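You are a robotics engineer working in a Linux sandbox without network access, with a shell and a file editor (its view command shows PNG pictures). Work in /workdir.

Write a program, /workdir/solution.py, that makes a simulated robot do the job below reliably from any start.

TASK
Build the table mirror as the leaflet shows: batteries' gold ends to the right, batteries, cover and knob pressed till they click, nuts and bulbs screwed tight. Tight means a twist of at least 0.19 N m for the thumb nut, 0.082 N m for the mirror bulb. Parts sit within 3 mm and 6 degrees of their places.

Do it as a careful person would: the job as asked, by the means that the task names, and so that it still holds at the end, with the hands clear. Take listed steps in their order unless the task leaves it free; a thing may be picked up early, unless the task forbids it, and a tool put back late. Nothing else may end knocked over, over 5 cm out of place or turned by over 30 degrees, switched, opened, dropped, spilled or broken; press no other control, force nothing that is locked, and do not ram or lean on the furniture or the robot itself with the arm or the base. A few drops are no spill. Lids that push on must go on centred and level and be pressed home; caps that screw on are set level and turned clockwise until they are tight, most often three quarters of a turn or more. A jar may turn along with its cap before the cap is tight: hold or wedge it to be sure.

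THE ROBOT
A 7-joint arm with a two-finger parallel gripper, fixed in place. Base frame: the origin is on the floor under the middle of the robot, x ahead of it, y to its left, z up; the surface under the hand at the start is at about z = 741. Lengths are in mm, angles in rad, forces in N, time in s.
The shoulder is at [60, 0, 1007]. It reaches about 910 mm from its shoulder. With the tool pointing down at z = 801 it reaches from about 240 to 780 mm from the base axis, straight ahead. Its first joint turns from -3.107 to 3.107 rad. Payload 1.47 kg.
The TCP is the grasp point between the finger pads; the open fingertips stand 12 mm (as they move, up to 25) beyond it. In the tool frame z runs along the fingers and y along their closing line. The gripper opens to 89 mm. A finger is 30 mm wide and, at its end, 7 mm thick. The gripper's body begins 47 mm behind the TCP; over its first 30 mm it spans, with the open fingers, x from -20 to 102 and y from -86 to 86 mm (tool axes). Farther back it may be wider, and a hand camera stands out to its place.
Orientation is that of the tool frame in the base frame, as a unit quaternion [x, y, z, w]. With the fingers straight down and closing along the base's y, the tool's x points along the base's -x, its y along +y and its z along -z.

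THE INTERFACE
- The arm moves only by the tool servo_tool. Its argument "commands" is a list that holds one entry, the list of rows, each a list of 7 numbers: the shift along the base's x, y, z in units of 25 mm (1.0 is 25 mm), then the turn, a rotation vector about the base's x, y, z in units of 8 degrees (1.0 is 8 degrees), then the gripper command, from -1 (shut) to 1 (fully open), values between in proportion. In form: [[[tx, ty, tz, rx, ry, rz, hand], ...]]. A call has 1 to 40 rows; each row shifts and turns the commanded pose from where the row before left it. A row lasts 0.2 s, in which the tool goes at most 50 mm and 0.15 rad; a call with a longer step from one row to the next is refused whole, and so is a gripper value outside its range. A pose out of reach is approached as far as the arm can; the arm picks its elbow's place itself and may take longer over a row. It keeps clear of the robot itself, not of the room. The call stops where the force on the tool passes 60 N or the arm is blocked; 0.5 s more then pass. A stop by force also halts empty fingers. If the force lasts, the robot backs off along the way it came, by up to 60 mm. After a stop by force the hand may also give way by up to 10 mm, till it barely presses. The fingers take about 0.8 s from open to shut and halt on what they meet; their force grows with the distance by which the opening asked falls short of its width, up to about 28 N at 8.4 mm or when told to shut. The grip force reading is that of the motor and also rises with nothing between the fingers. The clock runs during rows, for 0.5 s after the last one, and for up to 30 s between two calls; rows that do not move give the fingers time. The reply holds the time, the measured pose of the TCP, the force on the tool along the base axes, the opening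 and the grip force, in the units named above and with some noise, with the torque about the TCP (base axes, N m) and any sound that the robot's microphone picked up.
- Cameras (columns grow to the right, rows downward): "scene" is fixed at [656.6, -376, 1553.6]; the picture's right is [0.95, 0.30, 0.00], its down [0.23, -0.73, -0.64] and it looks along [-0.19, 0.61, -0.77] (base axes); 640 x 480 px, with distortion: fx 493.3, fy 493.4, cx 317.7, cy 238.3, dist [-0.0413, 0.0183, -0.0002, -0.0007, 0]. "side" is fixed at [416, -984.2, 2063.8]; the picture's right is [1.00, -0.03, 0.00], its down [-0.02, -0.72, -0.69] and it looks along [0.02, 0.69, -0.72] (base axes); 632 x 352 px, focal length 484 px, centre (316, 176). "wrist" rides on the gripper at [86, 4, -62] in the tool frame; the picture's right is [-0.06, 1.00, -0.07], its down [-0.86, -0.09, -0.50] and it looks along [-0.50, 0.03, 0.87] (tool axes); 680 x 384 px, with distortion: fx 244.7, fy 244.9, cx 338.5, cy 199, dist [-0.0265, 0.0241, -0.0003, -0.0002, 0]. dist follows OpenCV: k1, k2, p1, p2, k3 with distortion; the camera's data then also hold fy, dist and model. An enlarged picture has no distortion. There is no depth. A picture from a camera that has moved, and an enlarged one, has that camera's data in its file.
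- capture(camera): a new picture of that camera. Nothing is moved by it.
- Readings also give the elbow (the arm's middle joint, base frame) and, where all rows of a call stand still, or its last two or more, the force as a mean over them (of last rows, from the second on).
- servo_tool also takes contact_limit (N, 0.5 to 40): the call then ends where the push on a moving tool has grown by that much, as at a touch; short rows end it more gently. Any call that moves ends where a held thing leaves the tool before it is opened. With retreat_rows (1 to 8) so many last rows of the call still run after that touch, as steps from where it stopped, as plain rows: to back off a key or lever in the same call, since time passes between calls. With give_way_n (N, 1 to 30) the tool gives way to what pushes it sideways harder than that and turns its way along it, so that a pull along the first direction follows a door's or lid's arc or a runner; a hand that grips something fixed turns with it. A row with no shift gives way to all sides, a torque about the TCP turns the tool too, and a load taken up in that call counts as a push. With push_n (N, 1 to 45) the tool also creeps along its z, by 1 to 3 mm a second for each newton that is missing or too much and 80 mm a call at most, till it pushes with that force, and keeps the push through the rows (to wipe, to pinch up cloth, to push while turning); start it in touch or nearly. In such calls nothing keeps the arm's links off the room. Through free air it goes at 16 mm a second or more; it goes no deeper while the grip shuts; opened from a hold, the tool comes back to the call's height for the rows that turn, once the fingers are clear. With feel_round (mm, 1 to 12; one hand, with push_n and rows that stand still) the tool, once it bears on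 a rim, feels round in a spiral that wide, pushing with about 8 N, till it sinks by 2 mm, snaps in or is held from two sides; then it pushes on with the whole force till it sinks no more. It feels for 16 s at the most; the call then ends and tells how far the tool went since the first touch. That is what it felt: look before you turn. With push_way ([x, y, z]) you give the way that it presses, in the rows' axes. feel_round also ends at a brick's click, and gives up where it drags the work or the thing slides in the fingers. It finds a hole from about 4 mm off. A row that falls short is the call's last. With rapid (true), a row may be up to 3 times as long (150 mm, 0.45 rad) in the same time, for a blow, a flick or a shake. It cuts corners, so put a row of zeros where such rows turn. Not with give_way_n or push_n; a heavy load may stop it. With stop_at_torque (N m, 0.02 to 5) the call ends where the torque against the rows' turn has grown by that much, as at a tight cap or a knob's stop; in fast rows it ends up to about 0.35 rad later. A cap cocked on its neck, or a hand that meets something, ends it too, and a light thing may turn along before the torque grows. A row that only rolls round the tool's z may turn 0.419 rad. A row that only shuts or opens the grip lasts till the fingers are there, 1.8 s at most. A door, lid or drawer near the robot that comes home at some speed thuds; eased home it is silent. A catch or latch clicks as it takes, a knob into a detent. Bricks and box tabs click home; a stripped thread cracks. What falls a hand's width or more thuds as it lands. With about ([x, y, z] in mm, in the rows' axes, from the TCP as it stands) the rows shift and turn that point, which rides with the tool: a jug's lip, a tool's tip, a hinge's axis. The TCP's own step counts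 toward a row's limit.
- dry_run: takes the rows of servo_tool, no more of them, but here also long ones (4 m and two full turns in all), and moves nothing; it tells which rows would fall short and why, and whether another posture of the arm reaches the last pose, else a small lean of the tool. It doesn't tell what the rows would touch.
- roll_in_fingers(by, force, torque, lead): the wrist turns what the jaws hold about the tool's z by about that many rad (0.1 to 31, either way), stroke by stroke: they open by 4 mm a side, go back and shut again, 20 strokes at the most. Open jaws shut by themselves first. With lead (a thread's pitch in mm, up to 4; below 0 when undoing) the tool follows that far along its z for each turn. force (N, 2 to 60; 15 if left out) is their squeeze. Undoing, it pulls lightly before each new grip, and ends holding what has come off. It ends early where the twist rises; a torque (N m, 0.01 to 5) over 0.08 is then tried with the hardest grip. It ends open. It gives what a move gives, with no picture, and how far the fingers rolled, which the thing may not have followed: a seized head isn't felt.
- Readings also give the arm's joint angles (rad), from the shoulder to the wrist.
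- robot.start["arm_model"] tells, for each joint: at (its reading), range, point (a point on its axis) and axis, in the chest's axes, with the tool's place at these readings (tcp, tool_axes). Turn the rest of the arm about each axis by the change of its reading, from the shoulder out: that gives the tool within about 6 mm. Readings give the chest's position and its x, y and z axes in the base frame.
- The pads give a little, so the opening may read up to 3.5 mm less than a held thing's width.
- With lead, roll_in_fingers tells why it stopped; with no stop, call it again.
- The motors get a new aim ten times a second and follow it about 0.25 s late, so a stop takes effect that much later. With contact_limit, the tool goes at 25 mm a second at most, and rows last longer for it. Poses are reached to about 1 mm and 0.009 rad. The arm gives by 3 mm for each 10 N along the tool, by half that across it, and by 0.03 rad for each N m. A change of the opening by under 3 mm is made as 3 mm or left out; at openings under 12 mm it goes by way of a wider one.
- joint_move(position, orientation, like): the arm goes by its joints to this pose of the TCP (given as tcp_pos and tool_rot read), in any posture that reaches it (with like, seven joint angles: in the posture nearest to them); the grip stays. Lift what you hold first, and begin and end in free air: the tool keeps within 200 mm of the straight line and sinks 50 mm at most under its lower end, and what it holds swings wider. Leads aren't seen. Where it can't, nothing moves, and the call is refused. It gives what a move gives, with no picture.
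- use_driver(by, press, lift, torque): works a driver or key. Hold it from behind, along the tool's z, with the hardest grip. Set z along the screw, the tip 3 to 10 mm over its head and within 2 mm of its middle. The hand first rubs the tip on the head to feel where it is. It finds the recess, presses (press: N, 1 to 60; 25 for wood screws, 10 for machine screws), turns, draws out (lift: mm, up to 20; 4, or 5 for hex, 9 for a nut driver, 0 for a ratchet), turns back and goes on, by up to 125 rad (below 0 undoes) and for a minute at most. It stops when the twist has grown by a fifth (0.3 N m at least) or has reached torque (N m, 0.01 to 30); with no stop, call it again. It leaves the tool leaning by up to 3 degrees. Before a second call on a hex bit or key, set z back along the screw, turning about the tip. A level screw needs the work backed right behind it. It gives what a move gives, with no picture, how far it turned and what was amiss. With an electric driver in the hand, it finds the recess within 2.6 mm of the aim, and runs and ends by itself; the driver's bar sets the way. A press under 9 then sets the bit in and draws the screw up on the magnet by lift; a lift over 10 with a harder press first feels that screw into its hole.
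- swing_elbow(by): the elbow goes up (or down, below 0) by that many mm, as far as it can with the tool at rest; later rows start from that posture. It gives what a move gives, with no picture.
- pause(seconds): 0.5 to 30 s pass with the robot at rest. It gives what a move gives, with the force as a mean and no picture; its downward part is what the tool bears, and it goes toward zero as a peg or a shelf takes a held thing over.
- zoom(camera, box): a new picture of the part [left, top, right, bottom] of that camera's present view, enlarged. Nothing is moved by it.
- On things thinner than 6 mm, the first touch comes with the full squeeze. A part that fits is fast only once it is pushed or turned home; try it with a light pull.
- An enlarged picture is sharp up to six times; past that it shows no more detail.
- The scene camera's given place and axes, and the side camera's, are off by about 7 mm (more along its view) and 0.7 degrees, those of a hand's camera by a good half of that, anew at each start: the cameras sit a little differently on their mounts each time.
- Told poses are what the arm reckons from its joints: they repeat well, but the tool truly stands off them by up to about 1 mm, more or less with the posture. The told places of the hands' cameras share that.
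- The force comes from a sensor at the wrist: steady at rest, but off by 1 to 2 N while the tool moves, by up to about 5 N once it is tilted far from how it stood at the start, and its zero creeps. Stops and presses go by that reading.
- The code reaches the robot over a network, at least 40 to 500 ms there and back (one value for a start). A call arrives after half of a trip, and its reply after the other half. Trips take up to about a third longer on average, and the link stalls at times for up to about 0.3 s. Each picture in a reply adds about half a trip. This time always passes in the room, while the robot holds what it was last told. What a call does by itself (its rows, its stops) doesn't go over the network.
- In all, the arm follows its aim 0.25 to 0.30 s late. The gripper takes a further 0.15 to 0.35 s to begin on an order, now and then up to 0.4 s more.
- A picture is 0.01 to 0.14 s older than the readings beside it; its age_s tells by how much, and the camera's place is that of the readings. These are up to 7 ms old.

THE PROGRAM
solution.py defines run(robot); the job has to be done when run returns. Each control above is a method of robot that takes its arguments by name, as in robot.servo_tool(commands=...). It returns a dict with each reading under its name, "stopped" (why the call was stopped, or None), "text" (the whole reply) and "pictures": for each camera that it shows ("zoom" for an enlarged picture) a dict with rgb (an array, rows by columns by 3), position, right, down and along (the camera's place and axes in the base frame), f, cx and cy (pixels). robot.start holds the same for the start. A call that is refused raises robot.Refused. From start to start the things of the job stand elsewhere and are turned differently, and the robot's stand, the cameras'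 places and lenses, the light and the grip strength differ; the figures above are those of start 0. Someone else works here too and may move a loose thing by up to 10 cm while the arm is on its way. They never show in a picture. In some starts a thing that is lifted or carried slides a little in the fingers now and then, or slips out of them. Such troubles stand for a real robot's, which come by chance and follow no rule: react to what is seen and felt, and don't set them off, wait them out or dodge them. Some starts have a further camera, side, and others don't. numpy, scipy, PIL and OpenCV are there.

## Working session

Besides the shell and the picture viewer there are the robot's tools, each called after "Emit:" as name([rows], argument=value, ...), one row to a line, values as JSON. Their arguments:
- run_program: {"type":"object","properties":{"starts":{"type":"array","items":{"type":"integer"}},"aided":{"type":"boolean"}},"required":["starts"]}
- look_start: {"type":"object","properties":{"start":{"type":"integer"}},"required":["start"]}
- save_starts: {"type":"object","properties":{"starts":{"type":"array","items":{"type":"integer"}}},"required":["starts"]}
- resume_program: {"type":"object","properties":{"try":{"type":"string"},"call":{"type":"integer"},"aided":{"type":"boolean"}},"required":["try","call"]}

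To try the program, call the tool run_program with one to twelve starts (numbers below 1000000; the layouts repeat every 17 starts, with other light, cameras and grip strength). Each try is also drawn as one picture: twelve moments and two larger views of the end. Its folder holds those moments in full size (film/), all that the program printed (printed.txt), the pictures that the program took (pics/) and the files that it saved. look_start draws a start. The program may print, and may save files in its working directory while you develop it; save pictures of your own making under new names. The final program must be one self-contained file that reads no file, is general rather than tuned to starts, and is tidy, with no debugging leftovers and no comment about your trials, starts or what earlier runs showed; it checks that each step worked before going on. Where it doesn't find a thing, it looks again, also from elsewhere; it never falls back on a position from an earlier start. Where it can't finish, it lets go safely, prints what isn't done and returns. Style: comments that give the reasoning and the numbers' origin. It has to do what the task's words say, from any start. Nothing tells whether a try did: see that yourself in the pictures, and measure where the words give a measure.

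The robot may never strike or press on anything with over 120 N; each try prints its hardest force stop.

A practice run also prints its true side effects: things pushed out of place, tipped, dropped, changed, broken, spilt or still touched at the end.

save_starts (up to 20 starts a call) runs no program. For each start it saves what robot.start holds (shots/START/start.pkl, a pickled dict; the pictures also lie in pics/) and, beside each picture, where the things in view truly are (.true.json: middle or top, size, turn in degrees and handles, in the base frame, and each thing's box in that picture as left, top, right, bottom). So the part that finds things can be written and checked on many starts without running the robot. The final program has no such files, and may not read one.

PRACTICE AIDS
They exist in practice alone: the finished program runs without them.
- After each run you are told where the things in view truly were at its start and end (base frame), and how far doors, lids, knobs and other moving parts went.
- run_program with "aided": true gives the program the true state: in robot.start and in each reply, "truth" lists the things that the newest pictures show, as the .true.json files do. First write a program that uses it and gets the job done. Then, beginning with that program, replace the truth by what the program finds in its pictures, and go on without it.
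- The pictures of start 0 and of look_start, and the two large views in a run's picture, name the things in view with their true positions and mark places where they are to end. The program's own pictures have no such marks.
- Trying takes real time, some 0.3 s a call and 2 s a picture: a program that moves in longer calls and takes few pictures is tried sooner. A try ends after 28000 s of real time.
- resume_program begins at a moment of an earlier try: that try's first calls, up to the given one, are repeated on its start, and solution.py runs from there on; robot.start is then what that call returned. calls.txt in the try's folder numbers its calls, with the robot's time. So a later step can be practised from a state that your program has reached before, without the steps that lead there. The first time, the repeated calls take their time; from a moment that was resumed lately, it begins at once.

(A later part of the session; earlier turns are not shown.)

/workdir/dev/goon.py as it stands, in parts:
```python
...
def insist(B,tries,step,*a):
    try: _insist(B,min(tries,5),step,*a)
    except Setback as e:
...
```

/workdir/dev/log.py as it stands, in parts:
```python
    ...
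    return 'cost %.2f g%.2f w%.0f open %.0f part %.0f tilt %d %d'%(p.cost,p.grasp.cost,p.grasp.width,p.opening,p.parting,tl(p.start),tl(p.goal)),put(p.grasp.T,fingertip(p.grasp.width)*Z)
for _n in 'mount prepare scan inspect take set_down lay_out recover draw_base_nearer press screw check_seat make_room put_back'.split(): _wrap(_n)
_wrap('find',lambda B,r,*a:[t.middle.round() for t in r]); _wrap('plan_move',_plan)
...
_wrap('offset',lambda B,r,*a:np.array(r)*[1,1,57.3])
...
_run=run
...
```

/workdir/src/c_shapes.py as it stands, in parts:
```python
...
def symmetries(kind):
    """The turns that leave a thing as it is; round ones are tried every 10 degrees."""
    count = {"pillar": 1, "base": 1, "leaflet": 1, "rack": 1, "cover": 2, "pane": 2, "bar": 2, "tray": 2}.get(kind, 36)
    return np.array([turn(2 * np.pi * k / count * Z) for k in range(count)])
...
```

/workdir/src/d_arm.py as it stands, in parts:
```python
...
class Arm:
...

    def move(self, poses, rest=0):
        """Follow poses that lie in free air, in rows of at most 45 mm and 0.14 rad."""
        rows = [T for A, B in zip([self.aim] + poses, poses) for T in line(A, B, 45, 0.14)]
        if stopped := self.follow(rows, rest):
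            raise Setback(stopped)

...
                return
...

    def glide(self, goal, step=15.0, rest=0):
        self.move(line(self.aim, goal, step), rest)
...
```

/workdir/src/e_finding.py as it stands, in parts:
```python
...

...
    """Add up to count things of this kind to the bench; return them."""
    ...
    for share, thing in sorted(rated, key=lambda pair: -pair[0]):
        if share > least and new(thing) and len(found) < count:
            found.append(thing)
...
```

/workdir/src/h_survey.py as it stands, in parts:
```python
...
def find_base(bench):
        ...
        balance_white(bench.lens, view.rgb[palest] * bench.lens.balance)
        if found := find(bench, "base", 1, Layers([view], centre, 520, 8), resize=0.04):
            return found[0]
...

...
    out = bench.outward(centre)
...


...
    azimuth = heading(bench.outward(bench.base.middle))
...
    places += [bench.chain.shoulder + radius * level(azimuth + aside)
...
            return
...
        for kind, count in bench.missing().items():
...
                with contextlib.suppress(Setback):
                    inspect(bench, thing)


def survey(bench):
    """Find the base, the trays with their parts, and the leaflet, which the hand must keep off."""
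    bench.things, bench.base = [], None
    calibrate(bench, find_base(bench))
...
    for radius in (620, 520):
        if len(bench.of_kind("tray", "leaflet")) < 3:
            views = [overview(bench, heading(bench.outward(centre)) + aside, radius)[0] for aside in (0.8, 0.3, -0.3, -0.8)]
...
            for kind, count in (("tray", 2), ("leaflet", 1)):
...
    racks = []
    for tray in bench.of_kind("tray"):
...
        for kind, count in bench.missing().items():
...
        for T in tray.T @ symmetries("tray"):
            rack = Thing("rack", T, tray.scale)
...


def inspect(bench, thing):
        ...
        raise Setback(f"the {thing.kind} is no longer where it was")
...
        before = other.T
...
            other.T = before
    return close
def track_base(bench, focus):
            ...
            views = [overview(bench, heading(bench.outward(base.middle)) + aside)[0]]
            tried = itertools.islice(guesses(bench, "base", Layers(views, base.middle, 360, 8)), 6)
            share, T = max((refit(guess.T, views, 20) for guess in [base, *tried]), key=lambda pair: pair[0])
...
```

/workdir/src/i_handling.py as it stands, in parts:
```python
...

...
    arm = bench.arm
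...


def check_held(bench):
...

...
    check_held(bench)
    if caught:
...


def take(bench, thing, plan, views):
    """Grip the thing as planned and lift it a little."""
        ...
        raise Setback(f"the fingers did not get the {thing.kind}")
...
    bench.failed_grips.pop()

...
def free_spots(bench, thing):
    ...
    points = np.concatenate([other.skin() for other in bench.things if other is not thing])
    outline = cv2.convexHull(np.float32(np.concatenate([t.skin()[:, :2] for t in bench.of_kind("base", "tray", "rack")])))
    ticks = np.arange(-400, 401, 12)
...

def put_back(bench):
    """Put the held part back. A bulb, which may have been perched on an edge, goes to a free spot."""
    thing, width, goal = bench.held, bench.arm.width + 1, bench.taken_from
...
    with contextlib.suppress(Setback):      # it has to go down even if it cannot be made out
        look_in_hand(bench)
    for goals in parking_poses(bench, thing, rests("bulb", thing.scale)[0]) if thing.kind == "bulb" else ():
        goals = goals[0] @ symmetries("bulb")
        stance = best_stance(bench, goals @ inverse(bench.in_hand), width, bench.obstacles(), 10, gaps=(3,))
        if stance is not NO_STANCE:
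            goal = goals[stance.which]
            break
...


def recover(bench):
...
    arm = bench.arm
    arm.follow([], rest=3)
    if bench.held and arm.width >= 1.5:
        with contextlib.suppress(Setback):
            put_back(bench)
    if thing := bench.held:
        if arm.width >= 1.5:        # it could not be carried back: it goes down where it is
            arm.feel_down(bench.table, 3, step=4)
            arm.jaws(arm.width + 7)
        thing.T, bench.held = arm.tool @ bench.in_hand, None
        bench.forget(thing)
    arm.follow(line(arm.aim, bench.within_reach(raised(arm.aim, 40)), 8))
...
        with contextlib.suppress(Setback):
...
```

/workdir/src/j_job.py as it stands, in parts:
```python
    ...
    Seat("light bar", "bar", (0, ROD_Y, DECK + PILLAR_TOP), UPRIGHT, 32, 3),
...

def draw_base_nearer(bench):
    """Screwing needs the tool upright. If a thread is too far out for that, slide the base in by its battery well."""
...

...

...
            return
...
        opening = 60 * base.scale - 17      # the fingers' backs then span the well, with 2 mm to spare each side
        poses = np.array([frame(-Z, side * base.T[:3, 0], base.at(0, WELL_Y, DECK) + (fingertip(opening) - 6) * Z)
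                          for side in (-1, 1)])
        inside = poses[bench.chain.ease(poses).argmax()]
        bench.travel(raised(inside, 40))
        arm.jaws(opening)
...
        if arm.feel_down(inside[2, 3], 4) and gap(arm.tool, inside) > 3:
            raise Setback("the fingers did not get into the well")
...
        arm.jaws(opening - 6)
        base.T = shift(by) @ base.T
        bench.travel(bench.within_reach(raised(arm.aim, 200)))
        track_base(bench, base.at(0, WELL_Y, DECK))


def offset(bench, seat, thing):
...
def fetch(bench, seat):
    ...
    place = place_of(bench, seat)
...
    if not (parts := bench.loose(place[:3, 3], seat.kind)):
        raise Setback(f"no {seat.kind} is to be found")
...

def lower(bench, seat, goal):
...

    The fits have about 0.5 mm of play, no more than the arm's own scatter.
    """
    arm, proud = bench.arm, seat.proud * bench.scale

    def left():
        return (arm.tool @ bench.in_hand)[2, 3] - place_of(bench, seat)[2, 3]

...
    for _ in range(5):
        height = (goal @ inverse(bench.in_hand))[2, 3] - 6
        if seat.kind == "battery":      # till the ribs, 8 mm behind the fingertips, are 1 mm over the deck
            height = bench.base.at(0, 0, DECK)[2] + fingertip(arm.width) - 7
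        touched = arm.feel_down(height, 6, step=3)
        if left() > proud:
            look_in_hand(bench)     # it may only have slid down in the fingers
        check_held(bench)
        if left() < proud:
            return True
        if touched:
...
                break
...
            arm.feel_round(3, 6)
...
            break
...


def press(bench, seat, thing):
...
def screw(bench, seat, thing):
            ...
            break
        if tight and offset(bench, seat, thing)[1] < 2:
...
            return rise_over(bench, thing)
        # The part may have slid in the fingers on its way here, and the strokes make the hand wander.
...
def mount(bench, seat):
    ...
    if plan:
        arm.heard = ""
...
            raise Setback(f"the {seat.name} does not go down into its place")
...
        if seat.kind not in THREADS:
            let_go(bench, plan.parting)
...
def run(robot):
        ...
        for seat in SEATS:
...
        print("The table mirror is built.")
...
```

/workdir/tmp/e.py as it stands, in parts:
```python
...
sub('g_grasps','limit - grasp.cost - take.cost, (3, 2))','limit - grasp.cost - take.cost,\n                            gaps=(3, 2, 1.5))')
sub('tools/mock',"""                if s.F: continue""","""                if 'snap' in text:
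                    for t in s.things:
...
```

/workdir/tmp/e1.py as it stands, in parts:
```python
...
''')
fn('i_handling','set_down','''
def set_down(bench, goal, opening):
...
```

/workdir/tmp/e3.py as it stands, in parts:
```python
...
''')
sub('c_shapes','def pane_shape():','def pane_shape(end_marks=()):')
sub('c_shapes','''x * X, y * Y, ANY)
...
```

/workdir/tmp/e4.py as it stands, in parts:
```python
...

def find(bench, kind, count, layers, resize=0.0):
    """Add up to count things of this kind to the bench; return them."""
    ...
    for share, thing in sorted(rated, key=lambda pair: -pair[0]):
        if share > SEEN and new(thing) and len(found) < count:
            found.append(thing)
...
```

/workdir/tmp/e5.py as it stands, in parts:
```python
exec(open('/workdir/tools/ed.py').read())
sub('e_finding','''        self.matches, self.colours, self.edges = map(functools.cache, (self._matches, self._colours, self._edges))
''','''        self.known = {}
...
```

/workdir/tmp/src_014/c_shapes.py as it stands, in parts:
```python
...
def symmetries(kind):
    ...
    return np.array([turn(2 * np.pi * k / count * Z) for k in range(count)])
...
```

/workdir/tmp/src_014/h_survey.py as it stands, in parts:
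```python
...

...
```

```bash
cd /workdir && cat > tmp/e6.py <<'E'
exec(open('/workdir/tools/ed.py').read())
# ---- arm
fn('d_arm','move','''
    def move(self, poses, rest=0):
        """Follow poses that lie in free air, in rows of at most 45 mm and 0.14 rad."""
        rows = [T for A, B in zip([self.aim] + poses, poses) for T in line(A, B, 45, 0.14)]
        if stopped := self.follow(rows, rest):
            raise Setback(stopped)

    def settle(self):
        """Make sure that the tool is at its aim: after a row that fell short, the robot counts on from there."""
        goal = self.aim
        for _ in range(3):
            if gap(self.tool, goal) < 1.6:      # poses are reached to about 1 mm
                return
            self.aim = pose(goal[:3, :3], self.tool[:3, 3])
            self.glide(goal, step=5, rest=1)
        raise Setback("the arm does not get there")
''',indent='    ')
# ---- survey
sub('h_survey','find(bench, "base", 1, [view], centre, 400, resize=0.04)','find(bench, "base", 1, Layers([view], centre, 520, 8), resize=0.04)')
fn('h_survey','search','''
def scan(bench, point):
    """Look at the table within 240 mm of point; each part of it shows from both sides, the middle from six places."""
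    centre, views = np.r_[point[:2], bench.table + 30], []
    out = bench.outward(centre)
    for aside, far in ((-1, -1), (1, -1), (1, 0), (1, 1), (-1, 1), (-1, 0)):
        bench.look_down_on(centre + 70 * far * out, 390, 0.35 * aside, 0.3 + 0.25 * far)
        views += [bench.arm.look(centre + (70 * far + 85 * half) * out, 115) for half in (-1, 1)]
    return Layers(views, centre, 240, 2)
''')
fn('h_survey','search_all_over','''
def search(bench, kinds):
    """Search for missing parts: where one was last seen, then on the trays and all round, the nearest places first."""
    azimuth = heading(bench.outward(bench.base.middle))
    places = [thing.middle for thing in bench.of_kind("rack", "tray")]
    places += [bench.chain.shoulder + radius * level(azimuth + aside)
               for radius in (400, 640) for aside in (-1.2, -0.8, -0.4, 0, 0.4, 0.8, 1.2)]
    for place in sorted([bench.last_seen] + places, key=lambda place: np.hypot(*(place - bench.last_seen)[:2])):
        if not set(kinds) & set(bench.missing()):
            return
        layers = scan(bench, place)
        for kind, count in bench.missing().items():
            for thing in find(bench, kind, count, layers, least=0.45):      # a close look settles the doubtful ones
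                with contextlib.suppress(Setback):
                    inspect(bench, thing)
''')
fn('h_survey','survey','''
def survey(bench):
    """Find the base, the trays with their parts, and the leaflet, which the hand must keep off."""
    bench.things, bench.base = [], None
    calibrate(bench, find_base(bench))
    centre = bench.last_seen = bench.base.middle + 80 * bench.outward(bench.base.middle)
    for radius in (620, 520):
        if len(bench.of_kind("tray", "leaflet")) < 3:
            views = [overview(bench, heading(bench.outward(centre)) + aside, radius)[0] for aside in (0.8, 0.3, -0.3, -0.8)]
            layers = Layers(views, centre, 680, 8)
            for kind, count in (("tray", 2), ("leaflet", 1)):
                find(bench, kind, count - len(bench.of_kind(kind)), layers)
    racks = []
    for tray in bench.of_kind("tray"):
        layers = scan(bench, tray.middle)
        fit_resting(bench, tray, layers.views, 9, height=0)
        for kind, count in bench.missing().items():
            find(bench, kind, count, layers)
        for T in tray.T @ symmetries("tray"):
            rack = Thing("rack", T, tray.scale)
            racks.append((fit(rack, layers.views, 3, (2, 2, 0), (0, 0, 0.01), bench.obstacles(tray)), rack, tray))
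    if racks:       # on which tray it is, and at which of its sides
        _, rack, tray = max(racks, key=lambda entry: entry[0])
        bench.things[bench.things.index(tray)] = rack
        bench.last_seen = rack.at(0, 120, 0)        # a bulb that has fallen off the rack may have rolled away
    search(bench, KIT)
    track_base(bench, bench.base.middle)
''')
sub('h_survey','''    for other in bench.loose(middle)[1:4]:
        before = other.T
        if fit_resting(bench, other, wide, 3) < SEEN:
''','''    for other in bench.loose(middle)[1:4] + bench.of_kind("rack"):
        before = other.T
        if fit_resting(bench, other, wide, 3, height=3 * (other.kind in KIT)) < SEEN:
''')
sub('h_survey','guesses(bench, "base", views, base.middle, 200, 8, (0,))','guesses(bench, "base", Layers(views, base.middle, 360, 8))')
sub('e_finding','def find(bench, kind, count, layers, resize=0.0):','def find(bench, kind, count, layers, resize=0.0, least=SEEN):')
sub('e_finding','if share > SEEN and new(thing)','if share > least and new(thing)')
sub('c_shapes','''"leaflet": 1, "cover"''','''"leaflet": 1, "rack": 1, "cover"''')
# ---- handling
fn('i_handling','come_over','''
def come_over(bench, T, height):
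    """Go across to over the tool pose T, as high as the reach allows, then down to that height above it."""
    arm = bench.arm
    overs = [raised(T, by) for by in np.linspace(max(arm.aim[2, 3] - T[2, 3], height), height, 6)]
    over = overs[np.argmax(np.r_[bench.chain.ease(overs[:-1]) > 0, True])]
    arm.move(line(arm.aim, over, 10) + line(over, overs[-1], 10), rest=1)
    arm.settle()
''')
sub('i_handling','come_over(arm, ','come_over(bench, ',0); sub('j_job','come_over(arm, ','come_over(bench, ',0)
sub('i_handling','''def take(''','''def lift(bench, by):
    """Raise the held part; tell whether it came freely. Parts weigh under 2 N; a caught one would lift the mirror."""
    arm, start = bench.arm, bench.arm.aim
    caught = arm.feel(by * Z, 5, step=4)
    check_held(bench)
    if caught:
        arm.glide(start, step=2)
    return not caught


def take(''')
sub('i_handling','''    arm.glide(raised(arm.aim, 25), step=6, rest=1)
    check_held(bench)
''','''    if not lift(bench, 25):
        raise Setback(f"the {thing.kind} is caught")
''')
sub('i_handling','bench.of_kind("base", "tray")','bench.of_kind("base", "tray", "rack")')
fn('i_handling','put_back','''
def put_back(bench):
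    """Put the held part back. A bulb, which may have been perched on an edge, goes to a free spot."""
    thing, width, goal = bench.held, bench.arm.width + 1, bench.taken_from
    if not lift(bench, 15):
        return let_go(bench, width + 6)
    with contextlib.suppress(Setback):      # it has to go down even if it cannot be made out
        look_in_hand(bench)
    for goals in parking_poses(bench, thing, rests("bulb", thing.scale)[0]) if thing.kind == "bulb" else ():
        goals = goals[0] @ symmetries("bulb")
        stance = best_stance(bench, goals @ inverse(bench.in_hand), width, bench.obstacles(), 10, gaps=(3,))
        if stance is not NO_STANCE:
            goal = goals[stance.which]
            break
    return set_down(bench, goal, width + 6)
''')
fn('i_handling','recover','''
def recover(bench):
    """After a setback: put back what is still held, free the hand, and see whether the base has been shifted."""
    arm = bench.arm
    arm.follow([], rest=3)
    if bench.held and arm.width >= 1.5:
        with contextlib.suppress(Setback):
            put_back(bench)
    if thing := bench.held:
        if arm.width >= 1.5:        # it could not be carried back: it goes down where it is
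            arm.feel_down(bench.table, 3, step=4)
            arm.jaws(arm.width + 7)
        thing.T, bench.held = arm.tool @ bench.in_hand, None
        bench.forget(thing)
    arm.follow(line(arm.aim, bench.within_reach(raised(arm.aim, 40)), 8))
    if bench.base:
        with contextlib.suppress(Setback):
            track_base(bench, bench.base.middle)
''')
# ---- job
sub('j_job','UPRIGHT, 12, 8),','UPRIGHT, 12, 10.3),',0)
sub('j_job','UPRIGHT, 16, 10),','UPRIGHT, 16, 11.5),',0)
sub('j_job','    search_all_over(bench, seat.kind)\n','    search(bench, [seat.kind])\n')
fn('j_job','draw_base_nearer','''
def draw_base_nearer(bench):
    """Screwing needs the tool upright. If a thread is too far out for that, slide the base in by its battery well."""
    arm, base, home = bench.arm, bench.base, bench.base.middle
    inward, others = heading(-bench.outward(home)), all_solids(t for t in bench.things if t is not base)

    def ease(by):
        return bench.chain.ease([frame(-Z, -level(inward), base.at(*seat.at) + by + (seat.rise + 20 + grip) * Z)
                                 for seat in SEATS for kind, grip in (("nut", 26), ("bulb", 52)) if seat.kind == kind]).min()

    for _ in range(3):
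        # It has to stay within 5 cm of where it stood, and clear of everything else.
        ways = [home + far * level(inward + aside) - base.middle for far in range(5, 46, 5) for aside in (0, 0.3, -0.3, 0.6, -0.6)]
        ways = [by for by in ways if others.distance(base.skin()[::3] + by).min() > 4 and ease(by) > ease(0)]
        if ease(0) > 0.03 or not ways:
            return
        by = max(ways, key=lambda by: min(ease(by), 0.15))
        opening = 60 * base.scale - 17      # the fingers' backs then span the well, with 2 mm to spare each side
        poses = np.array([frame(-Z, side * base.T[:3, 0], base.at(0, WELL_Y, DECK) + (fingertip(opening) - 6) * Z)
                          for side in (-1, 1)])
        inside = poses[bench.chain.ease(poses).argmax()]
        bench.travel(raised(inside, 40))
        arm.jaws(opening)
        come_over(bench, inside, 15)
        if arm.feel_down(inside[2, 3], 4) and gap(arm.tool, inside) > 3:
            raise Setback("the fingers did not get into the well")
        # Before the base follows, the fingers take up their play in the well, 10 by 2 mm, and the arm gives by 3.
        slack = base.T[:3, :3] @ (np.clip(by @ base.T[:3, :3] / 5, -1, 1) * [12, 5, 0])
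        arm.glide(shift(by + slack) @ arm.aim, step=3)
        arm.glide(shift(-slack) @ arm.aim, step=3)
        arm.jaws(opening - 6)
        base.T = shift(by) @ base.T
        bench.travel(bench.within_reach(raised(arm.aim, 200)))
        track_base(bench, base.at(0, WELL_Y, DECK))
''')
fn('j_job','lower','''
def lower(bench, seat, goal):
    """Lower the held part to the pose goal, and tell whether it got there. Where it meets a rim, feel round for the hole.

    The fits have about 0.5 mm of play, no more than the arm's own scatter.
    """
    arm, proud = bench.arm, seat.proud * bench.scale

    def left():
        return (arm.tool @ bench.in_hand)[2, 3] - place_of(bench, seat)[2, 3]

    come_over(bench, goal @ inverse(bench.in_hand), seat.rise * bench.scale + 8)
    entry, stuck_at = arm.aim, np.inf
    for _ in range(5):
        height = (goal @ inverse(bench.in_hand))[2, 3] - 6
        if seat.kind == "battery":      # till the ribs, 8 mm behind the fingertips, are 1 mm over the deck
            height = bench.base.at(0, 0, DECK)[2] + fingertip(arm.width) - 7
        touched = arm.feel_down(height, 6, step=3)
        if left() > proud:
            look_in_hand(bench)     # it may only have slid down in the fingers
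        check_held(bench)
        if left() < proud:
            return True
        if touched:
            if left() > stuck_at - 1.5:
                break
            stuck_at = left()
            arm.feel_round(3, 6)
        if np.hypot(*(arm.tool - entry)[:2, 3]) > 5.5:      # it is sliding off, or dragging the base along
            break
    return not lift(bench, entry[2, 3] - arm.aim[2, 3])     # a part that is caught is in its seat or thread after all
''')
sub('j_job','''        goal = bring(bench, seat, plan)
        arm.heard = ""
        lower(bench, seat, goal)
        reached = raised(goal, (arm.tool @ bench.in_hand - goal)[2, 3])
''','''        arm.heard = ""
        if not any(lower(bench, seat, goal := bring(bench, seat, plan)) for _ in range(3)):
            raise Setback(f"the {seat.name} does not go down into its place")
        reached = pose(goal[:3, :3], (arm.tool @ bench.in_hand)[:3, 3])
''')
sub('j_job','''        if tight and offset(bench, seat, thing)[1] < 2:
''','''        if tight and offset(bench, seat, thing)[1] < 2:
            # The twist's reading jitters and may have stopped it early: one more short, harder stroke makes sure.
            arm.roll(0.5, thread.pitch, 1.5 * thread.torque)
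''')
sub('j_job','insist(bench, 7, mount, seat)','insist(bench, 9, mount, seat)')
sub('dev/log',"'mount prepare search search_all_over inspect","'mount prepare scan inspect")
sub('dev/log',"_wrap('lower',lambda B,r,*a:_rel(B,B.arm.tool@B.in_hand))","_wrap('lower',lambda B,r,*a:(r,_rel(B,B.arm.tool@B.in_hand)))")
sub('dev/goon','min(tries,4)','min(tries,5)')
sub('tools/mock','''def guesses(bench,kind,views,centre,radius,cell,floors):
''','''class Layers:
    def __init__(s,views,centre,radius,cell): s.views,s.centre,s.radius,s.cell=views,centre,radius,cell
def guesses(bench,kind,L):
    centre,radius=L.centre,L.radius
''')
E
python3 tmp/e6.py && python3 tools/build.py log goon && (timeout 280 python3 tools/mock.py 10 & timeout 280 python3 tools/mock.py 16; wait)
```

```text
2001 lines
gave up left nut
gave up right nut
gave up left bulb
  !hit 1336 [548. 391. 951.] -3.623624180985332
  !hit 1337 [548. 391. 951.] -3.623624180985332
  !hit 1337 [548. 391. 951.] -3.623624180985332
  !hit 1337 [548. 391. 951.] -3.623624180985332
  !hit 1338 [548. 391. 951.] -3.623624180985332
  !hit 1338 [548. 391. 954.] -3.623624180985332
  !hit 1339 [548. 391. 958.] -3.623624180985332
  !hit 1339 [548. 391. 962.] -3.623624180985332
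  !hit 1339 [548. 391. 966.] -3.623624180985332
gave up middle bulb
gave up right bulb
The table mirror is built.
16 sim 3851 calls 1427 cpu 192 lay {'nut': 5, 'bulb': 1} {'check_seat : the left nut does not sit in its place': 5, 'make_room : the fingers cannot get at the nut': 5, 'check_seat : the left bulb does not sit in its place': 5, 'take : the fingers did not get the bulb': 1, 'inspect : the bulb is no longer where it was': 1, 'set_down : the arm does not get there': 2, 'check_seat : the middle bulb does not sit in its place': 2, 'check_seat : the right bulb does not sit in its place': 5}
gave up left nut
gave up right nut
gave up left bulb
  !hit 1311 [553. -33. 931.] -3.3543934117545673
  !hit 1312 [553. -33. 931.] -3.3543934117545673
  !hit 1312 [553. -33. 931.] -3.3543934117545673
  !hit 1312 [553. -33. 931.] -3.3543934117545673
  !hit 1313 [553. -33. 931.] -3.3543934117545673
  !hit 1313 [553. -33. 935.] -3.3543934117545673
  !hit 1314 [553. -33. 939.] -3.3543934117545673
  !hit 1314 [553. -33. 943.] -3.3543934117545673
  !hit 1314 [553. -33. 946.] -3.3543934117545673
gave up middle bulb
gave up right bulb
The table mirror is built.
10 sim 2292 calls 588 cpu 202 lay {'nut': 5} {'check_seat : the left nut does not sit in its place': 5, 'make_room : the fingers cannot get at the nut': 5, 'check_seat : the left bulb does not sit in its place': 5, 'take : the fingers did not get the bulb': 1, 'check_seat : the middle bulb does not sit in its place': 4, 'check_seat : the right bulb does not sit in its place': 5}
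```

```bash
cd /workdir && wc -l src/*.py dev/*.py && cat tools/mock.py
```

```text
   167 src/a_geometry.py
   335 src/b_vision.py
   184 src/c_shapes.py
   182 src/d_arm.py
   130 src/e_finding.py
   127 src/f_bench.py
   123 src/g_grasps.py
   172 src/h_survey.py
   201 src/i_handling.py
   280 src/j_job.py
    23 dev/aid.py
    98 dev/exp1.py
    18 dev/exp2.py
    27 dev/exp3.py
     6 dev/goon.py
    70 dev/log.py
    15 dev/twist.py
  2158 total
"""mock.py layouts...: runs solution.py's logic against a kinematic stand-in (no pictures: fit and guesses are stubbed)"""
from collections import Counter as C
import faulthandler; faulthandler.dump_traceback_later(280,exit=True)
import sys,os,json,glob,pickle,time,re
os.environ['OMP_NUM_THREADS']=os.environ['OPENBLAS_NUM_THREADS']='1'
src=open('/workdir/solution.py').read(); cut=src.find('# dev hooks'); cut=len(src) if cut<0 else cut
exec(compile(src[:cut],'/workdir/solution.py','exec'))
d=open('/workdir/tools/dev.py').read(); exec(d[d.index('def truth_things'):])
rng=np.random.default_rng(0); W=None; SLIP=float(os.environ.get('SLIP',0))
def fit(thing,views,reach,slide,tilt,others=None,about=None,resize=0.0,reseat=False):
    best=(1e9,None)
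    for t in W.things:
        if t.kind==thing.kind and t.T[:3,2]@thing.T[:3,2]>0.8:
            for S in (symmetries(t.kind) if len(symmetries(t.kind))<3 else [np.eye(4)]):
                T=t.T@S
                if len(symmetries(t.kind))>2 and t.kind!='rack': T=frame(t.T[:3,2],thing.T[:3,0],t.T[:3,3])
                best=min(best,(np.linalg.norm(t.middle-thing.middle)+np.linalg.norm(turn_between(T,thing.T))*t.shape.radius*0.3,T,t),key=lambda x:x[0])
    if best[0]>reach*1.5: return 0.2
    thing.T=best[1].copy()
    if resize: thing.scale=best[2].scale
    return 0.95
class Layers:
    def __init__(s,views,centre,radius,cell): s.views,s.centre,s.radius,s.cell=views,centre,radius,cell
def guesses(bench,kind,L):
    centre,radius=L.centre,L.radius
    for t in W.things:
        if t.kind==kind and np.abs(t.middle-centre)[:2].max()<radius: yield Thing(kind,shift([.5,.5,0])@t.T,bench.scale)
class Mock:
    class Refused(Exception): pass
    def __init__(s,st):
        s.start=S=pickle.load(open(f'/workdir/shots/{st%17}/start.pkl','rb')); tr={}
        for f in sorted(glob.glob(f'/workdir/shots/{st%17}/pics/*.true.json')):
            for t in json.load(open(f))['things']: tr[(t['name'],*t['centre'])]=t
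        s.things=truth_things(list(tr.values())); s.base=s.things[0]; s.table=s.base.T[2,3]
        for t in tr.values():
            if 'leaflet' in t['name']: L=Thing('leaflet',frame(Z,level(np.radians(t['yaw'])),[*t['centre'][:2],s.table]),1.0); L.T=L.T@shift([0,-70,0]); s.things.append(L)
        for kinds,has in((('pillar','pane','bar'),None),(('cup','cover','knob','nut','battery','bulb'),1)):
            c=np.mean([t.middle for t in s.things if t.kind in kinds],0)
            if not any(t.kind=='tray' and np.hypot(*(t.middle-c)[:2])<150 for t in s.things):
                s.things.append(Thing('tray',frame(Z,np.cross(c*[1,1,0],Z),[*c[:2],s.table-11]),s.base.scale))
        s.T=pose(Rotation.from_quat(S['tool_rot']).as_matrix(),S['tcp_pos']); s.aim=s.T; s.seat=inverse(s.T)@camera_pose(S['pictures']['wrist'])
        s.chain=Chain(S); s.w=88.8; s.held=None; s.t=0; s.F=0; s.M=0; s.turned=0; s.n=0
    def reply(s,stopped=None,text='',**k):
        s.n+=1
        return dict(t=round(s.t,1),tcp_pos=s.T[:3,3].round(2).tolist(),tool_rot=Rotation.from_matrix(s.T[:3,:3]).as_quat(),ft_force=[0,0,s.F],ft_torque=[0,0,s.M],width=s.w,gripper_force=0,stopped=stopped,text=text+(stopped or ''),**{'joint angles':s.chain.solve(s.T)[0][0].round(2)},**k)
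    def capture(s,camera): return s.start
    def pause(s,seconds): s.t+=seconds; return s.reply()
    def zoom(s,camera,box):
        assert box[2]>box[0] and box[3]>box[1],box
        C=s.T@s.seat; return dict(pictures=dict(zoom=dict(rgb=np.full((20,30,3),200,np.uint8),f=100,cx=15,cy=10,position=C[:3,3],right=C[:3,0],down=C[:3,1],along=C[:3,2])))
    def set(s,T):
        if s.chain.ease(T)[0]<-0.15 and s.t>10: print('  !reach',s.t,T[:3,3].round(),s.chain.solve(T)[0].round(2))
        if 30<s.w<55 and not s.held and np.abs(put(inverse(s.base.T)@s.T,fingertip(s.w)*Z)/s.base.scale-[0,WELL_Y,25]).max()<4 and abs(T[2,3]-s.T[2,3])<.1: s.base.T=shift((T-s.T)[:3,3])@s.base.T
        s.T=T
        if s.held: s.held.T=T@s.rel
    def near_seat(s,t):
        for q in SEATS:
            p=s.base.at(*q.at)
            if q.kind==t.kind and np.hypot(*(p-t.T[:3,3])[:2])<4: return p[2]+{'nut':8,'bulb':5,'battery':4}.get(t.kind,0)
    def floor_gap(s,t):
        z=s.near_seat(t)
        if z is not None: return t.T[2,3]-z
        return min(t.skin()[:,2].min()-s.table,all_solids([o for o in s.things if o is not t]).near(t.middle,150).distance(t.skin()).min())
    def drop(s):
        t=s.held; s.held=None
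        while (g:=s.floor_gap(t))>0.3: t.T=raised(t.T,-g)
    def hand_gap(s,T): return hand_hull(round(s.w)).clearance(T,all_solids([t for t in s.things if t is not s.held]),1)
    def servo_tool(s,commands,contact_limit=None,push_n=None,stop_at_torque=None,**k):
        rows=np.array(commands[0]); assert 1<=len(rows)<=40 and np.abs(rows[:,6]).max()<=1; text=''; s.t+=0.7
        assert np.linalg.norm(rows[:,:3],axis=1).max()<=2 and np.linalg.norm(rows[:,3:6],axis=1).max()*np.radians(8)<=(0.15 if np.abs(rows[:,:5]).max()>0.02 else 0.419),rows
        for r in rows:
            s.t+=0.2; w=44.4*(r[6]+1)
            if w<1 and not s.held and s.w>1:
                s.w=0
                for t in s.things:
                    q=put(inverse(s.T),t.skin()); q=q[(abs(q[:,0])<16)&(q[:,2]<25)&(q[:,2]>-15)&(abs(q[:,1])<s.open/2)]
                    if t.kind in KIT and len(q): s.held,s.rel,s.w=t,inverse(s.T)@t.T,np.ptp(q[:,1])-.5; break
            elif w>=1:
                if s.held and w>s.w+1: s.drop(); s.M=0
                if not s.held: s.w=s.open=w
            old=s.aim; s.aim=pose((turn(r[3:6]*np.radians(8))@s.aim)[:3,:3],s.aim[:3,3]+25*r[:3])
            if s.F:
                d=s.T[2,3]-s.aim[2,3]; text+='heard: snap\n'*int(s.F<12<=2.4*d); s.F=max(2.4*d,0)
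                if 'snap' in text:
                    for t in s.things:
                        if t.kind=='battery' and s.near_seat(t): t.T=raised(t.T,s.near_seat(t)-4-t.T[2,3])
                if s.F: continue
            if s.held and s.held.kind in('nut','bulb') and r[5]<0 and abs(r[:2]).max()<.01 and s.near_seat(s.held) and s.floor_gap(s.held)<1:
                s.held.turned=getattr(s.held,'turned',0)-r[5]*np.radians(8); s.M=min(max(s.held.turned-12,0)*5,0.35)
                if stop_at_torque and s.M>stop_at_torque: s.aim=s.T; return s.reply('stopped in row 1: the torque')
            if s.held and rng.random()<SLIP and s.held.kind not in('pane',) and r[2]>0: s.drop(); s.w=0; s.aim=s.T; return s.reply('the held thing left the tool')
            if r[2]<0 and abs(r[:2]).max()<1e-3:
                for T in line(old,s.aim,0.7 if contact_limit else 5):
                    prev=s.T; s.set(T)
                    if s.hand_gap(T)<-0.3 or (s.held and s.floor_gap(s.held)<-0.3):
                        s.set(prev)
                        if contact_limit: s.aim=s.T; return s.reply('stopped in row 1: the force on the tool changed')
                        s.F=2.4*(s.T[2,3]-s.aim[2,3]); break
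            else:
                s.set(s.aim)
                if s.hand_gap(s.T)<-1.2: print('  !hit',round(s.t),s.T[:3,3].round(),s.hand_gap(s.T))
        return s.reply(text=text)
    def joint_move(s,position,orientation,like):
        s.t+=2; s.aim=pose(Rotation.from_quat(orientation).as_matrix(),position); s.set(s.aim); return s.reply()
    def roll_in_fingers(s,by,force,torque,lead):
        s.t+=30; s.turned+=1
        if s.held: s.last=s.held; s.held=None; s.w=s.open=s.w+8
        s.last.T=raised(s.last.T,-{'nut':4,'bulb':2.5}[s.last.kind])
        return s.reply(None if s.turned%2 else 'the twist rose')
exec(compile('\n'*src[:cut].count('\n')+src[cut:],'/workdir/solution.py','exec'))
for st in map(int,sys.argv[1:]):
    os.makedirs(f'/workdir/runs/mock_start{st}',exist_ok=True); os.chdir(f'/workdir/runs/mock_start{st}')
    if '_L' in globals(): _L.clear()
    W=Mock(st); t0=time.time(); run(W); L=open('log.txt').read() if '_L' in globals() else ''
    print(st,'sim %.0f calls %d cpu %.0f'%(W.t,W.n,time.time()-t0),'lay',dict(C(re.findall(r'> lay_out (\w+)',L))),dict(C(re.findall('SETBACK in (.*)',L))),flush=True)
```

```bash
cd /workdir && cat src/j_job.py
```

```text
# ---------------------------------------------------------------------------
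# The job: the leaflet's steps in their order.
# ---------------------------------------------------------------------------

# A part's place in the base's axes; how far over it the part is clear of what guides it in;
# and how far over it the part may come to rest before it is pressed or screwed home.
Seat = namedtuple("Seat", "name kind at axes rise proud")
UPRIGHT = np.eye(4)
SEATS = [
    Seat("rear battery", "battery", (0, WELL_Y + CELL_PITCH / 2, 17.5), LYING, 14, 15),    # gold end to the right
    Seat("front battery", "battery", (0, WELL_Y - CELL_PITCH / 2, 17.5), LYING, 14, 15),
    Seat("cover", "cover", (0, WELL_Y, DECK), UPRIGHT, 4, 5),
    Seat("left pillar", "pillar", (-ROD_X, ROD_Y, DECK), UPRIGHT, ROD_TOP - DECK, 2.5),
    Seat("right pillar", "pillar", (ROD_X, ROD_Y, DECK), turn(np.pi * Z), ROD_TOP - DECK, 2.5),
    Seat("pane", "pane", (0, ROD_Y, DECK + 4.7), UPRIGHT, ROD_TOP - DECK - 4.7, 25),
    Seat("light bar", "bar", (0, ROD_Y, DECK + PILLAR_TOP), UPRIGHT, 32, 3),
    Seat("left nut", "nut", (-ROD_X, ROD_Y, DECK + PILLAR_TOP + BAR_TOP), UPRIGHT, 16, 11.5),
    Seat("right nut", "nut", (ROD_X, ROD_Y, DECK + PILLAR_TOP + BAR_TOP), UPRIGHT, 16, 11.5),
    Seat("left bulb", "bulb", (-SOCKET_PITCH, ROD_Y, 178.5), UPRIGHT, 12, 10.3),
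    Seat("middle bulb", "bulb", (0, ROD_Y, 178.5), UPRIGHT, 12, 10.3),
    Seat("right bulb", "bulb", (SOCKET_PITCH, ROD_Y, 178.5), UPRIGHT, 12, 10.3),
    Seat("cup", "cup", (*CUP_AT, DECK), UPRIGHT, 8, 2.5),
    Seat("knob", "knob", (*KNOB_AT, DECK), UPRIGHT, 12, 6),
]
DROP = 12.0     # the fingers' ribs do not fit the well: a battery may have to be let go this far over its place


def place_of(bench, seat):
    return bench.base.T @ shift(np.multiply(seat.at, bench.scale)) @ seat.axes


def draw_base_nearer(bench):
    """Screwing needs the tool upright. If a thread is too far out for that, slide the base in by its battery well."""
    arm, base, home = bench.arm, bench.base, bench.base.middle
    inward, others = heading(-bench.outward(home)), all_solids(t for t in bench.things if t is not base)

    def ease(by):
        return bench.chain.ease([frame(-Z, -level(inward), base.at(*seat.at) + by + (seat.rise + 20 + grip) * Z)
                                 for seat in SEATS for kind, grip in (("nut", 26), ("bulb", 52)) if seat.kind == kind]).min()

    for _ in range(3):
        # It has to stay within 5 cm of where it stood, and clear of everything else.
        ways = [home + far * level(inward + aside) - base.middle for far in range(5, 46, 5) for aside in (0, 0.3, -0.3, 0.6, -0.6)]
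        ways = [by for by in ways if others.distance(base.skin()[::3] + by).min() > 4 and ease(by) > ease(0)]
        if ease(0) > 0.03 or not ways:
            return
        by = max(ways, key=lambda by: min(ease(by), 0.15))
        opening = 60 * base.scale - 17      # the fingers' backs then span the well, with 2 mm to spare each side
        poses = np.array([frame(-Z, side * base.T[:3, 0], base.at(0, WELL_Y, DECK) + (fingertip(opening) - 6) * Z)
                          for side in (-1, 1)])
        inside = poses[bench.chain.ease(poses).argmax()]
        bench.travel(raised(inside, 40))
        arm.jaws(opening)
        come_over(bench, inside, 15)
        if arm.feel_down(inside[2, 3], 4) and gap(arm.tool, inside) > 3:
            raise Setback("the fingers did not get into the well")
        # Before the base follows, the fingers take up their play in the well, 10 by 2 mm, and the arm gives by 3.
        slack = base.T[:3, :3] @ (np.clip(by @ base.T[:3, :3] / 5, -1, 1) * [12, 5, 0])
        arm.glide(shift(by + slack) @ arm.aim, step=3)
        arm.glide(shift(-slack) @ arm.aim, step=3)
        arm.jaws(opening - 6)
        base.T = shift(by) @ base.T
        bench.travel(bench.within_reach(raised(arm.aim, 200)))
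        track_base(bench, base.at(0, WELL_Y, DECK))


def offset(bench, seat, thing):
    """How far the part is beside its place and over it, and by what angle it is off."""
    place = place_of(bench, seat)
    miss = (thing.T - place)[:3, 3]
    turns = symmetries(thing.kind)
    if len(turns) > 2:
        angle = angle_between(thing.T[:3, 2], place[:3, 2])
    else:
        angle = min(np.linalg.norm(turn_between(T, place)) for T in thing.T @ turns)
    return np.hypot(*miss[:2]), miss[2], angle


def make_room(bench, thing):
    """Lay out a neighbour that keeps the fingers off the thing."""
    neighbours = bench.loose(thing.middle)[1:4]
    for left_out in [[other] for other in neighbours] + [neighbours]:
        if plan_lay_out(bench, thing, left_out) and any(lay_out(bench, other, inspect(bench, other)) for other in left_out):
            return
    raise Setback(f"the fingers cannot get at the {thing.kind}")


def fetch(bench, seat):
    """Get a part for the seat into the hand; return it with the plan, or with None if it is on the seat already.

    One that lies awkwardly is first laid out where it can be gripped as it must be.
    """
    place = place_of(bench, seat)
    search(bench, [seat.kind])
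    if not (parts := bench.loose(place[:3, 3], seat.kind)):
        raise Setback(f"no {seat.kind} is to be found")
    thing = min(parts, key=lambda part: part.lying)     # those that stand go first, and leave more room
    for _ in range(5):
        views = inspect(bench, thing)
        beside, over, angle = offset(bench, seat, thing)
        if beside < 3 and over < seat.proud * bench.scale and angle < 0.1:
            return thing, None
        goal = raised(place, DROP * (seat.kind == "battery"))
        if plan := plan_move(bench, thing, [[goal]], seat.rise * bench.scale, to_mount=True):
            take(bench, thing, plan, views)
            return thing, plan
        if not lay_out(bench, thing, views):
            make_room(bench, thing)
    raise Setback(f"the {seat.kind} cannot be gripped as it must be")


def bring(bench, seat, plan):
    """Carry the part to over its seat, measure both there, and return the pose that it is to have."""
    arm, rise = bench.arm, seat.rise * bench.scale
    relative = inverse(bench.base.T) @ plan.goal
    # The first look is from over the rods, in case the base has been moved.
    for height in sorted({max(rise, (ROD_TOP - seat.at[2] - 1) * bench.scale), rise}, reverse=True):
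        for _ in range(2):
            goal = bench.base.T @ relative
            bench.travel(bench.within_reach(stand_off(goal @ inverse(bench.in_hand), height)))
            look_in_hand(bench)
            if track_base(bench, goal[:3, 3] + rise * Z):
                break
    goal = bench.base.T @ relative
    if seat.kind == "bulb":         # the sockets are on the bar, which has some play on the rods
        bar = bench.of_kind("bar")[0]
        seen = bar.moved(bar.T)
        screens = bench.obstacles(bar) + bench.held.solids()
        if fit(seen, [arm.look(goal[:3, 3], 45)], 2, (1, 1, 0), (0, 0, 0.005), screens) > SEEN:
            goal[:2, 3] = seen.at(round(put(inverse(bar.T), goal[:3, 3])[0] / SOCKET_PITCH) * SOCKET_PITCH, 0, 0)[:2]
    return goal


def lower(bench, seat, goal):
    """Lower the held part to the pose goal, and tell whether it got there. Where it meets a rim, feel round for the hole.

    The fits have about 0.5 mm of play, no more than the arm's own scatter.
    """
    arm, proud = bench.arm, seat.proud * bench.scale

    def left():
        return (arm.tool @ bench.in_hand)[2, 3] - place_of(bench, seat)[2, 3]

    come_over(bench, goal @ inverse(bench.in_hand), seat.rise * bench.scale + 8)
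    entry, stuck_at = arm.aim, np.inf
    for _ in range(5):
        height = (goal @ inverse(bench.in_hand))[2, 3] - 6
        if seat.kind == "battery":      # till the ribs, 8 mm behind the fingertips, are 1 mm over the deck
            height = bench.base.at(0, 0, DECK)[2] + fingertip(arm.width) - 7
        touched = arm.feel_down(height, 6, step=3)
        if left() > proud:
            look_in_hand(bench)     # it may only have slid down in the fingers
        check_held(bench)
        if left() < proud:
            return True
        if touched:
            if left() > stuck_at - 1.5:
                break
            stuck_at = left()
            arm.feel_round(3, 6)
        if np.hypot(*(arm.tool - entry)[:2, 3]) > 5.5:      # it is sliding off, or dragging the base along
            break
    return not lift(bench, entry[2, 3] - arm.aim[2, 3])     # a part that is caught is in its seat or thread after all


def press(bench, seat, thing):
    """Press the part with the shut fingers till it clicks; it takes up to 42 N, and the robot stops at 60."""
    arm = bench.arm
    top = np.r_[thing.middle[:2], thing.skin()[:, 2].max()]
    sides = np.radians(range(0, 360, 15 if seat.kind == "knob" else 180))
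    touch(bench, top, heading(bench.base.T[:3, 0]) + sides, 12)
    first_touch = arm.aim
    for _ in range(20):             # the arm gives, so each step adds about 5 N
        if "snap" in arm.heard or arm.follow([raised(arm.aim, -2)], rest=2) or arm.force[2] > 49:
            break
    if "snap" not in arm.heard:     # it may be caught on an edge: rub it in
        arm.glide(first_touch, step=8, rest=2)
        arm.feel_round(3, 45)
    arm.glide(raised(pose(first_touch[:3, :3], arm.tool[:3, 3]), 25), step=8)
    if "snap" not in arm.heard:
        raise Setback(f"the {seat.name} did not click")


def screw(bench, seat, thing):
    """Turn the part, a turn at a time, till it is down on its seat and tight. The hand is round it already."""
    arm, thread = bench.arm, THREADS[seat.kind]
    for _ in range(12):             # a nut takes about 7 turns, a bulb 3
        tight = arm.roll(2 * np.pi, thread.pitch, thread.torque)
        if fit(thing, [arm.look(thing.skin(), 15)], 4, (0.7, 0.7, 3), 0, bench.obstacles(thing)) < 0.5:
            break
        if tight and offset(bench, seat, thing)[1] < 2:
            # The twist's reading jitters and may have stopped it early: one more short, harder stroke makes sure.
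            arm.roll(0.5, thread.pitch, 1.5 * thread.torque)
            return rise_over(bench, thing)
        # The part may have slid in the fingers on its way here, and the strokes make the hand wander.
        arm.glide(screwing_grip(thing, arm.aim[:3, 0]), step=3, rest=1)
        if tight:                   # it jams before it is down: cross-threaded
            arm.roll(-np.pi, thread.pitch, 2 * thread.torque)
    raise Setback(f"the {seat.name} does not screw down")


def screwing_grip(thing, camera_side):
    thread = THREADS[thing.kind]
    return frame(-Z, camera_side, thing.at(0, 0, thread.tips) + fingertip(thread.width) * Z)


def straddle(bench, thing):
    """Bring the open fingers down round a part that sits on its thread."""
    arm = bench.arm
    grip = screwing_grip(thing, bench.outward(thing.middle))
    arm.jaws(THREADS[thing.kind].width * thing.scale + 10)
    bench.travel(raised(grip, 45))
    arm.feel_down(grip[2, 3], 4, step=4)


def check_seat(bench, seat, thing):
    """See that the part is within the task's 3 mm and 6 degrees of its place."""
    arm, before = bench.arm, bench.base.T
    bench.travel(bench.within_reach(stand_off(arm.aim, 10)))
    track_base(bench, thing.middle)
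    thing.T = bench.base.T @ inverse(before) @ thing.T
    view = arm.look(thing.skin(), 10)
    share = fit(thing, [view], 4, (0.7, 0.7, 2), (0.03, 0.03, 0.1), bench.obstacles(thing), shift(thing.middle))
    beside, over, angle = offset(bench, seat, thing)
    if share < SEEN or np.hypot(beside, over) > 3 or angle > np.radians(6):
        raise Setback(f"the {seat.name} does not sit in its place")
    thing.T = raised(frame(Z, thing.T[:3, 0], thing.T[:3, 3]) if not thing.lying else thing.T, -over)


def mount(bench, seat):
    """Do one of the leaflet's steps."""
    arm = bench.arm
    thing, plan = fetch(bench, seat)
    if plan:
        arm.heard = ""
        if not any(lower(bench, seat, goal := bring(bench, seat, plan)) for _ in range(3)):
            raise Setback(f"the {seat.name} does not go down into its place")
        reached = pose(goal[:3, :3], (arm.tool @ bench.in_hand)[:3, 3])
        if seat.kind not in THREADS:
            let_go(bench, plan.parting)
            reached[2, 3] = place_of(bench, seat)[2, 3]
        thing.T, bench.held = reached, None
    elif seat.kind in THREADS:
        straddle(bench, thing)
    if seat.kind in THREADS:
        screw(bench, seat, thing)
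    elif seat.kind in ("battery", "cover", "knob") and "snap" not in arm.heard:
        press(bench, seat, thing)
    check_seat(bench, seat, thing)
    bench.mounted.append(thing)
    arm.heard = ""


def insist(bench, tries, step, *arguments):
    """Do a step; after a setback free the hand and begin it again."""
    for left in reversed(range(tries)):
        try:
            return step(bench, *arguments)
        except Setback:
            recover(bench)
            if not left:
                raise


def prepare(bench):
    survey(bench)
    draw_base_nearer(bench)


def run(robot):
    bench = Bench(robot)
    try:
        insist(bench, 3, prepare)
        for seat in SEATS:
            insist(bench, 9, mount, seat)
        print("The table mirror is built.")
    except Setback as why:
        print(f"Stopped, since {why}. Not done: {', '.join(seat.name for seat in SEATS[len(bench.mounted):])}.")
    with contextlib.suppress(Setback):
        bench.arm.move(bench.climb(bench.arm.aim, bench.table + 380))
```

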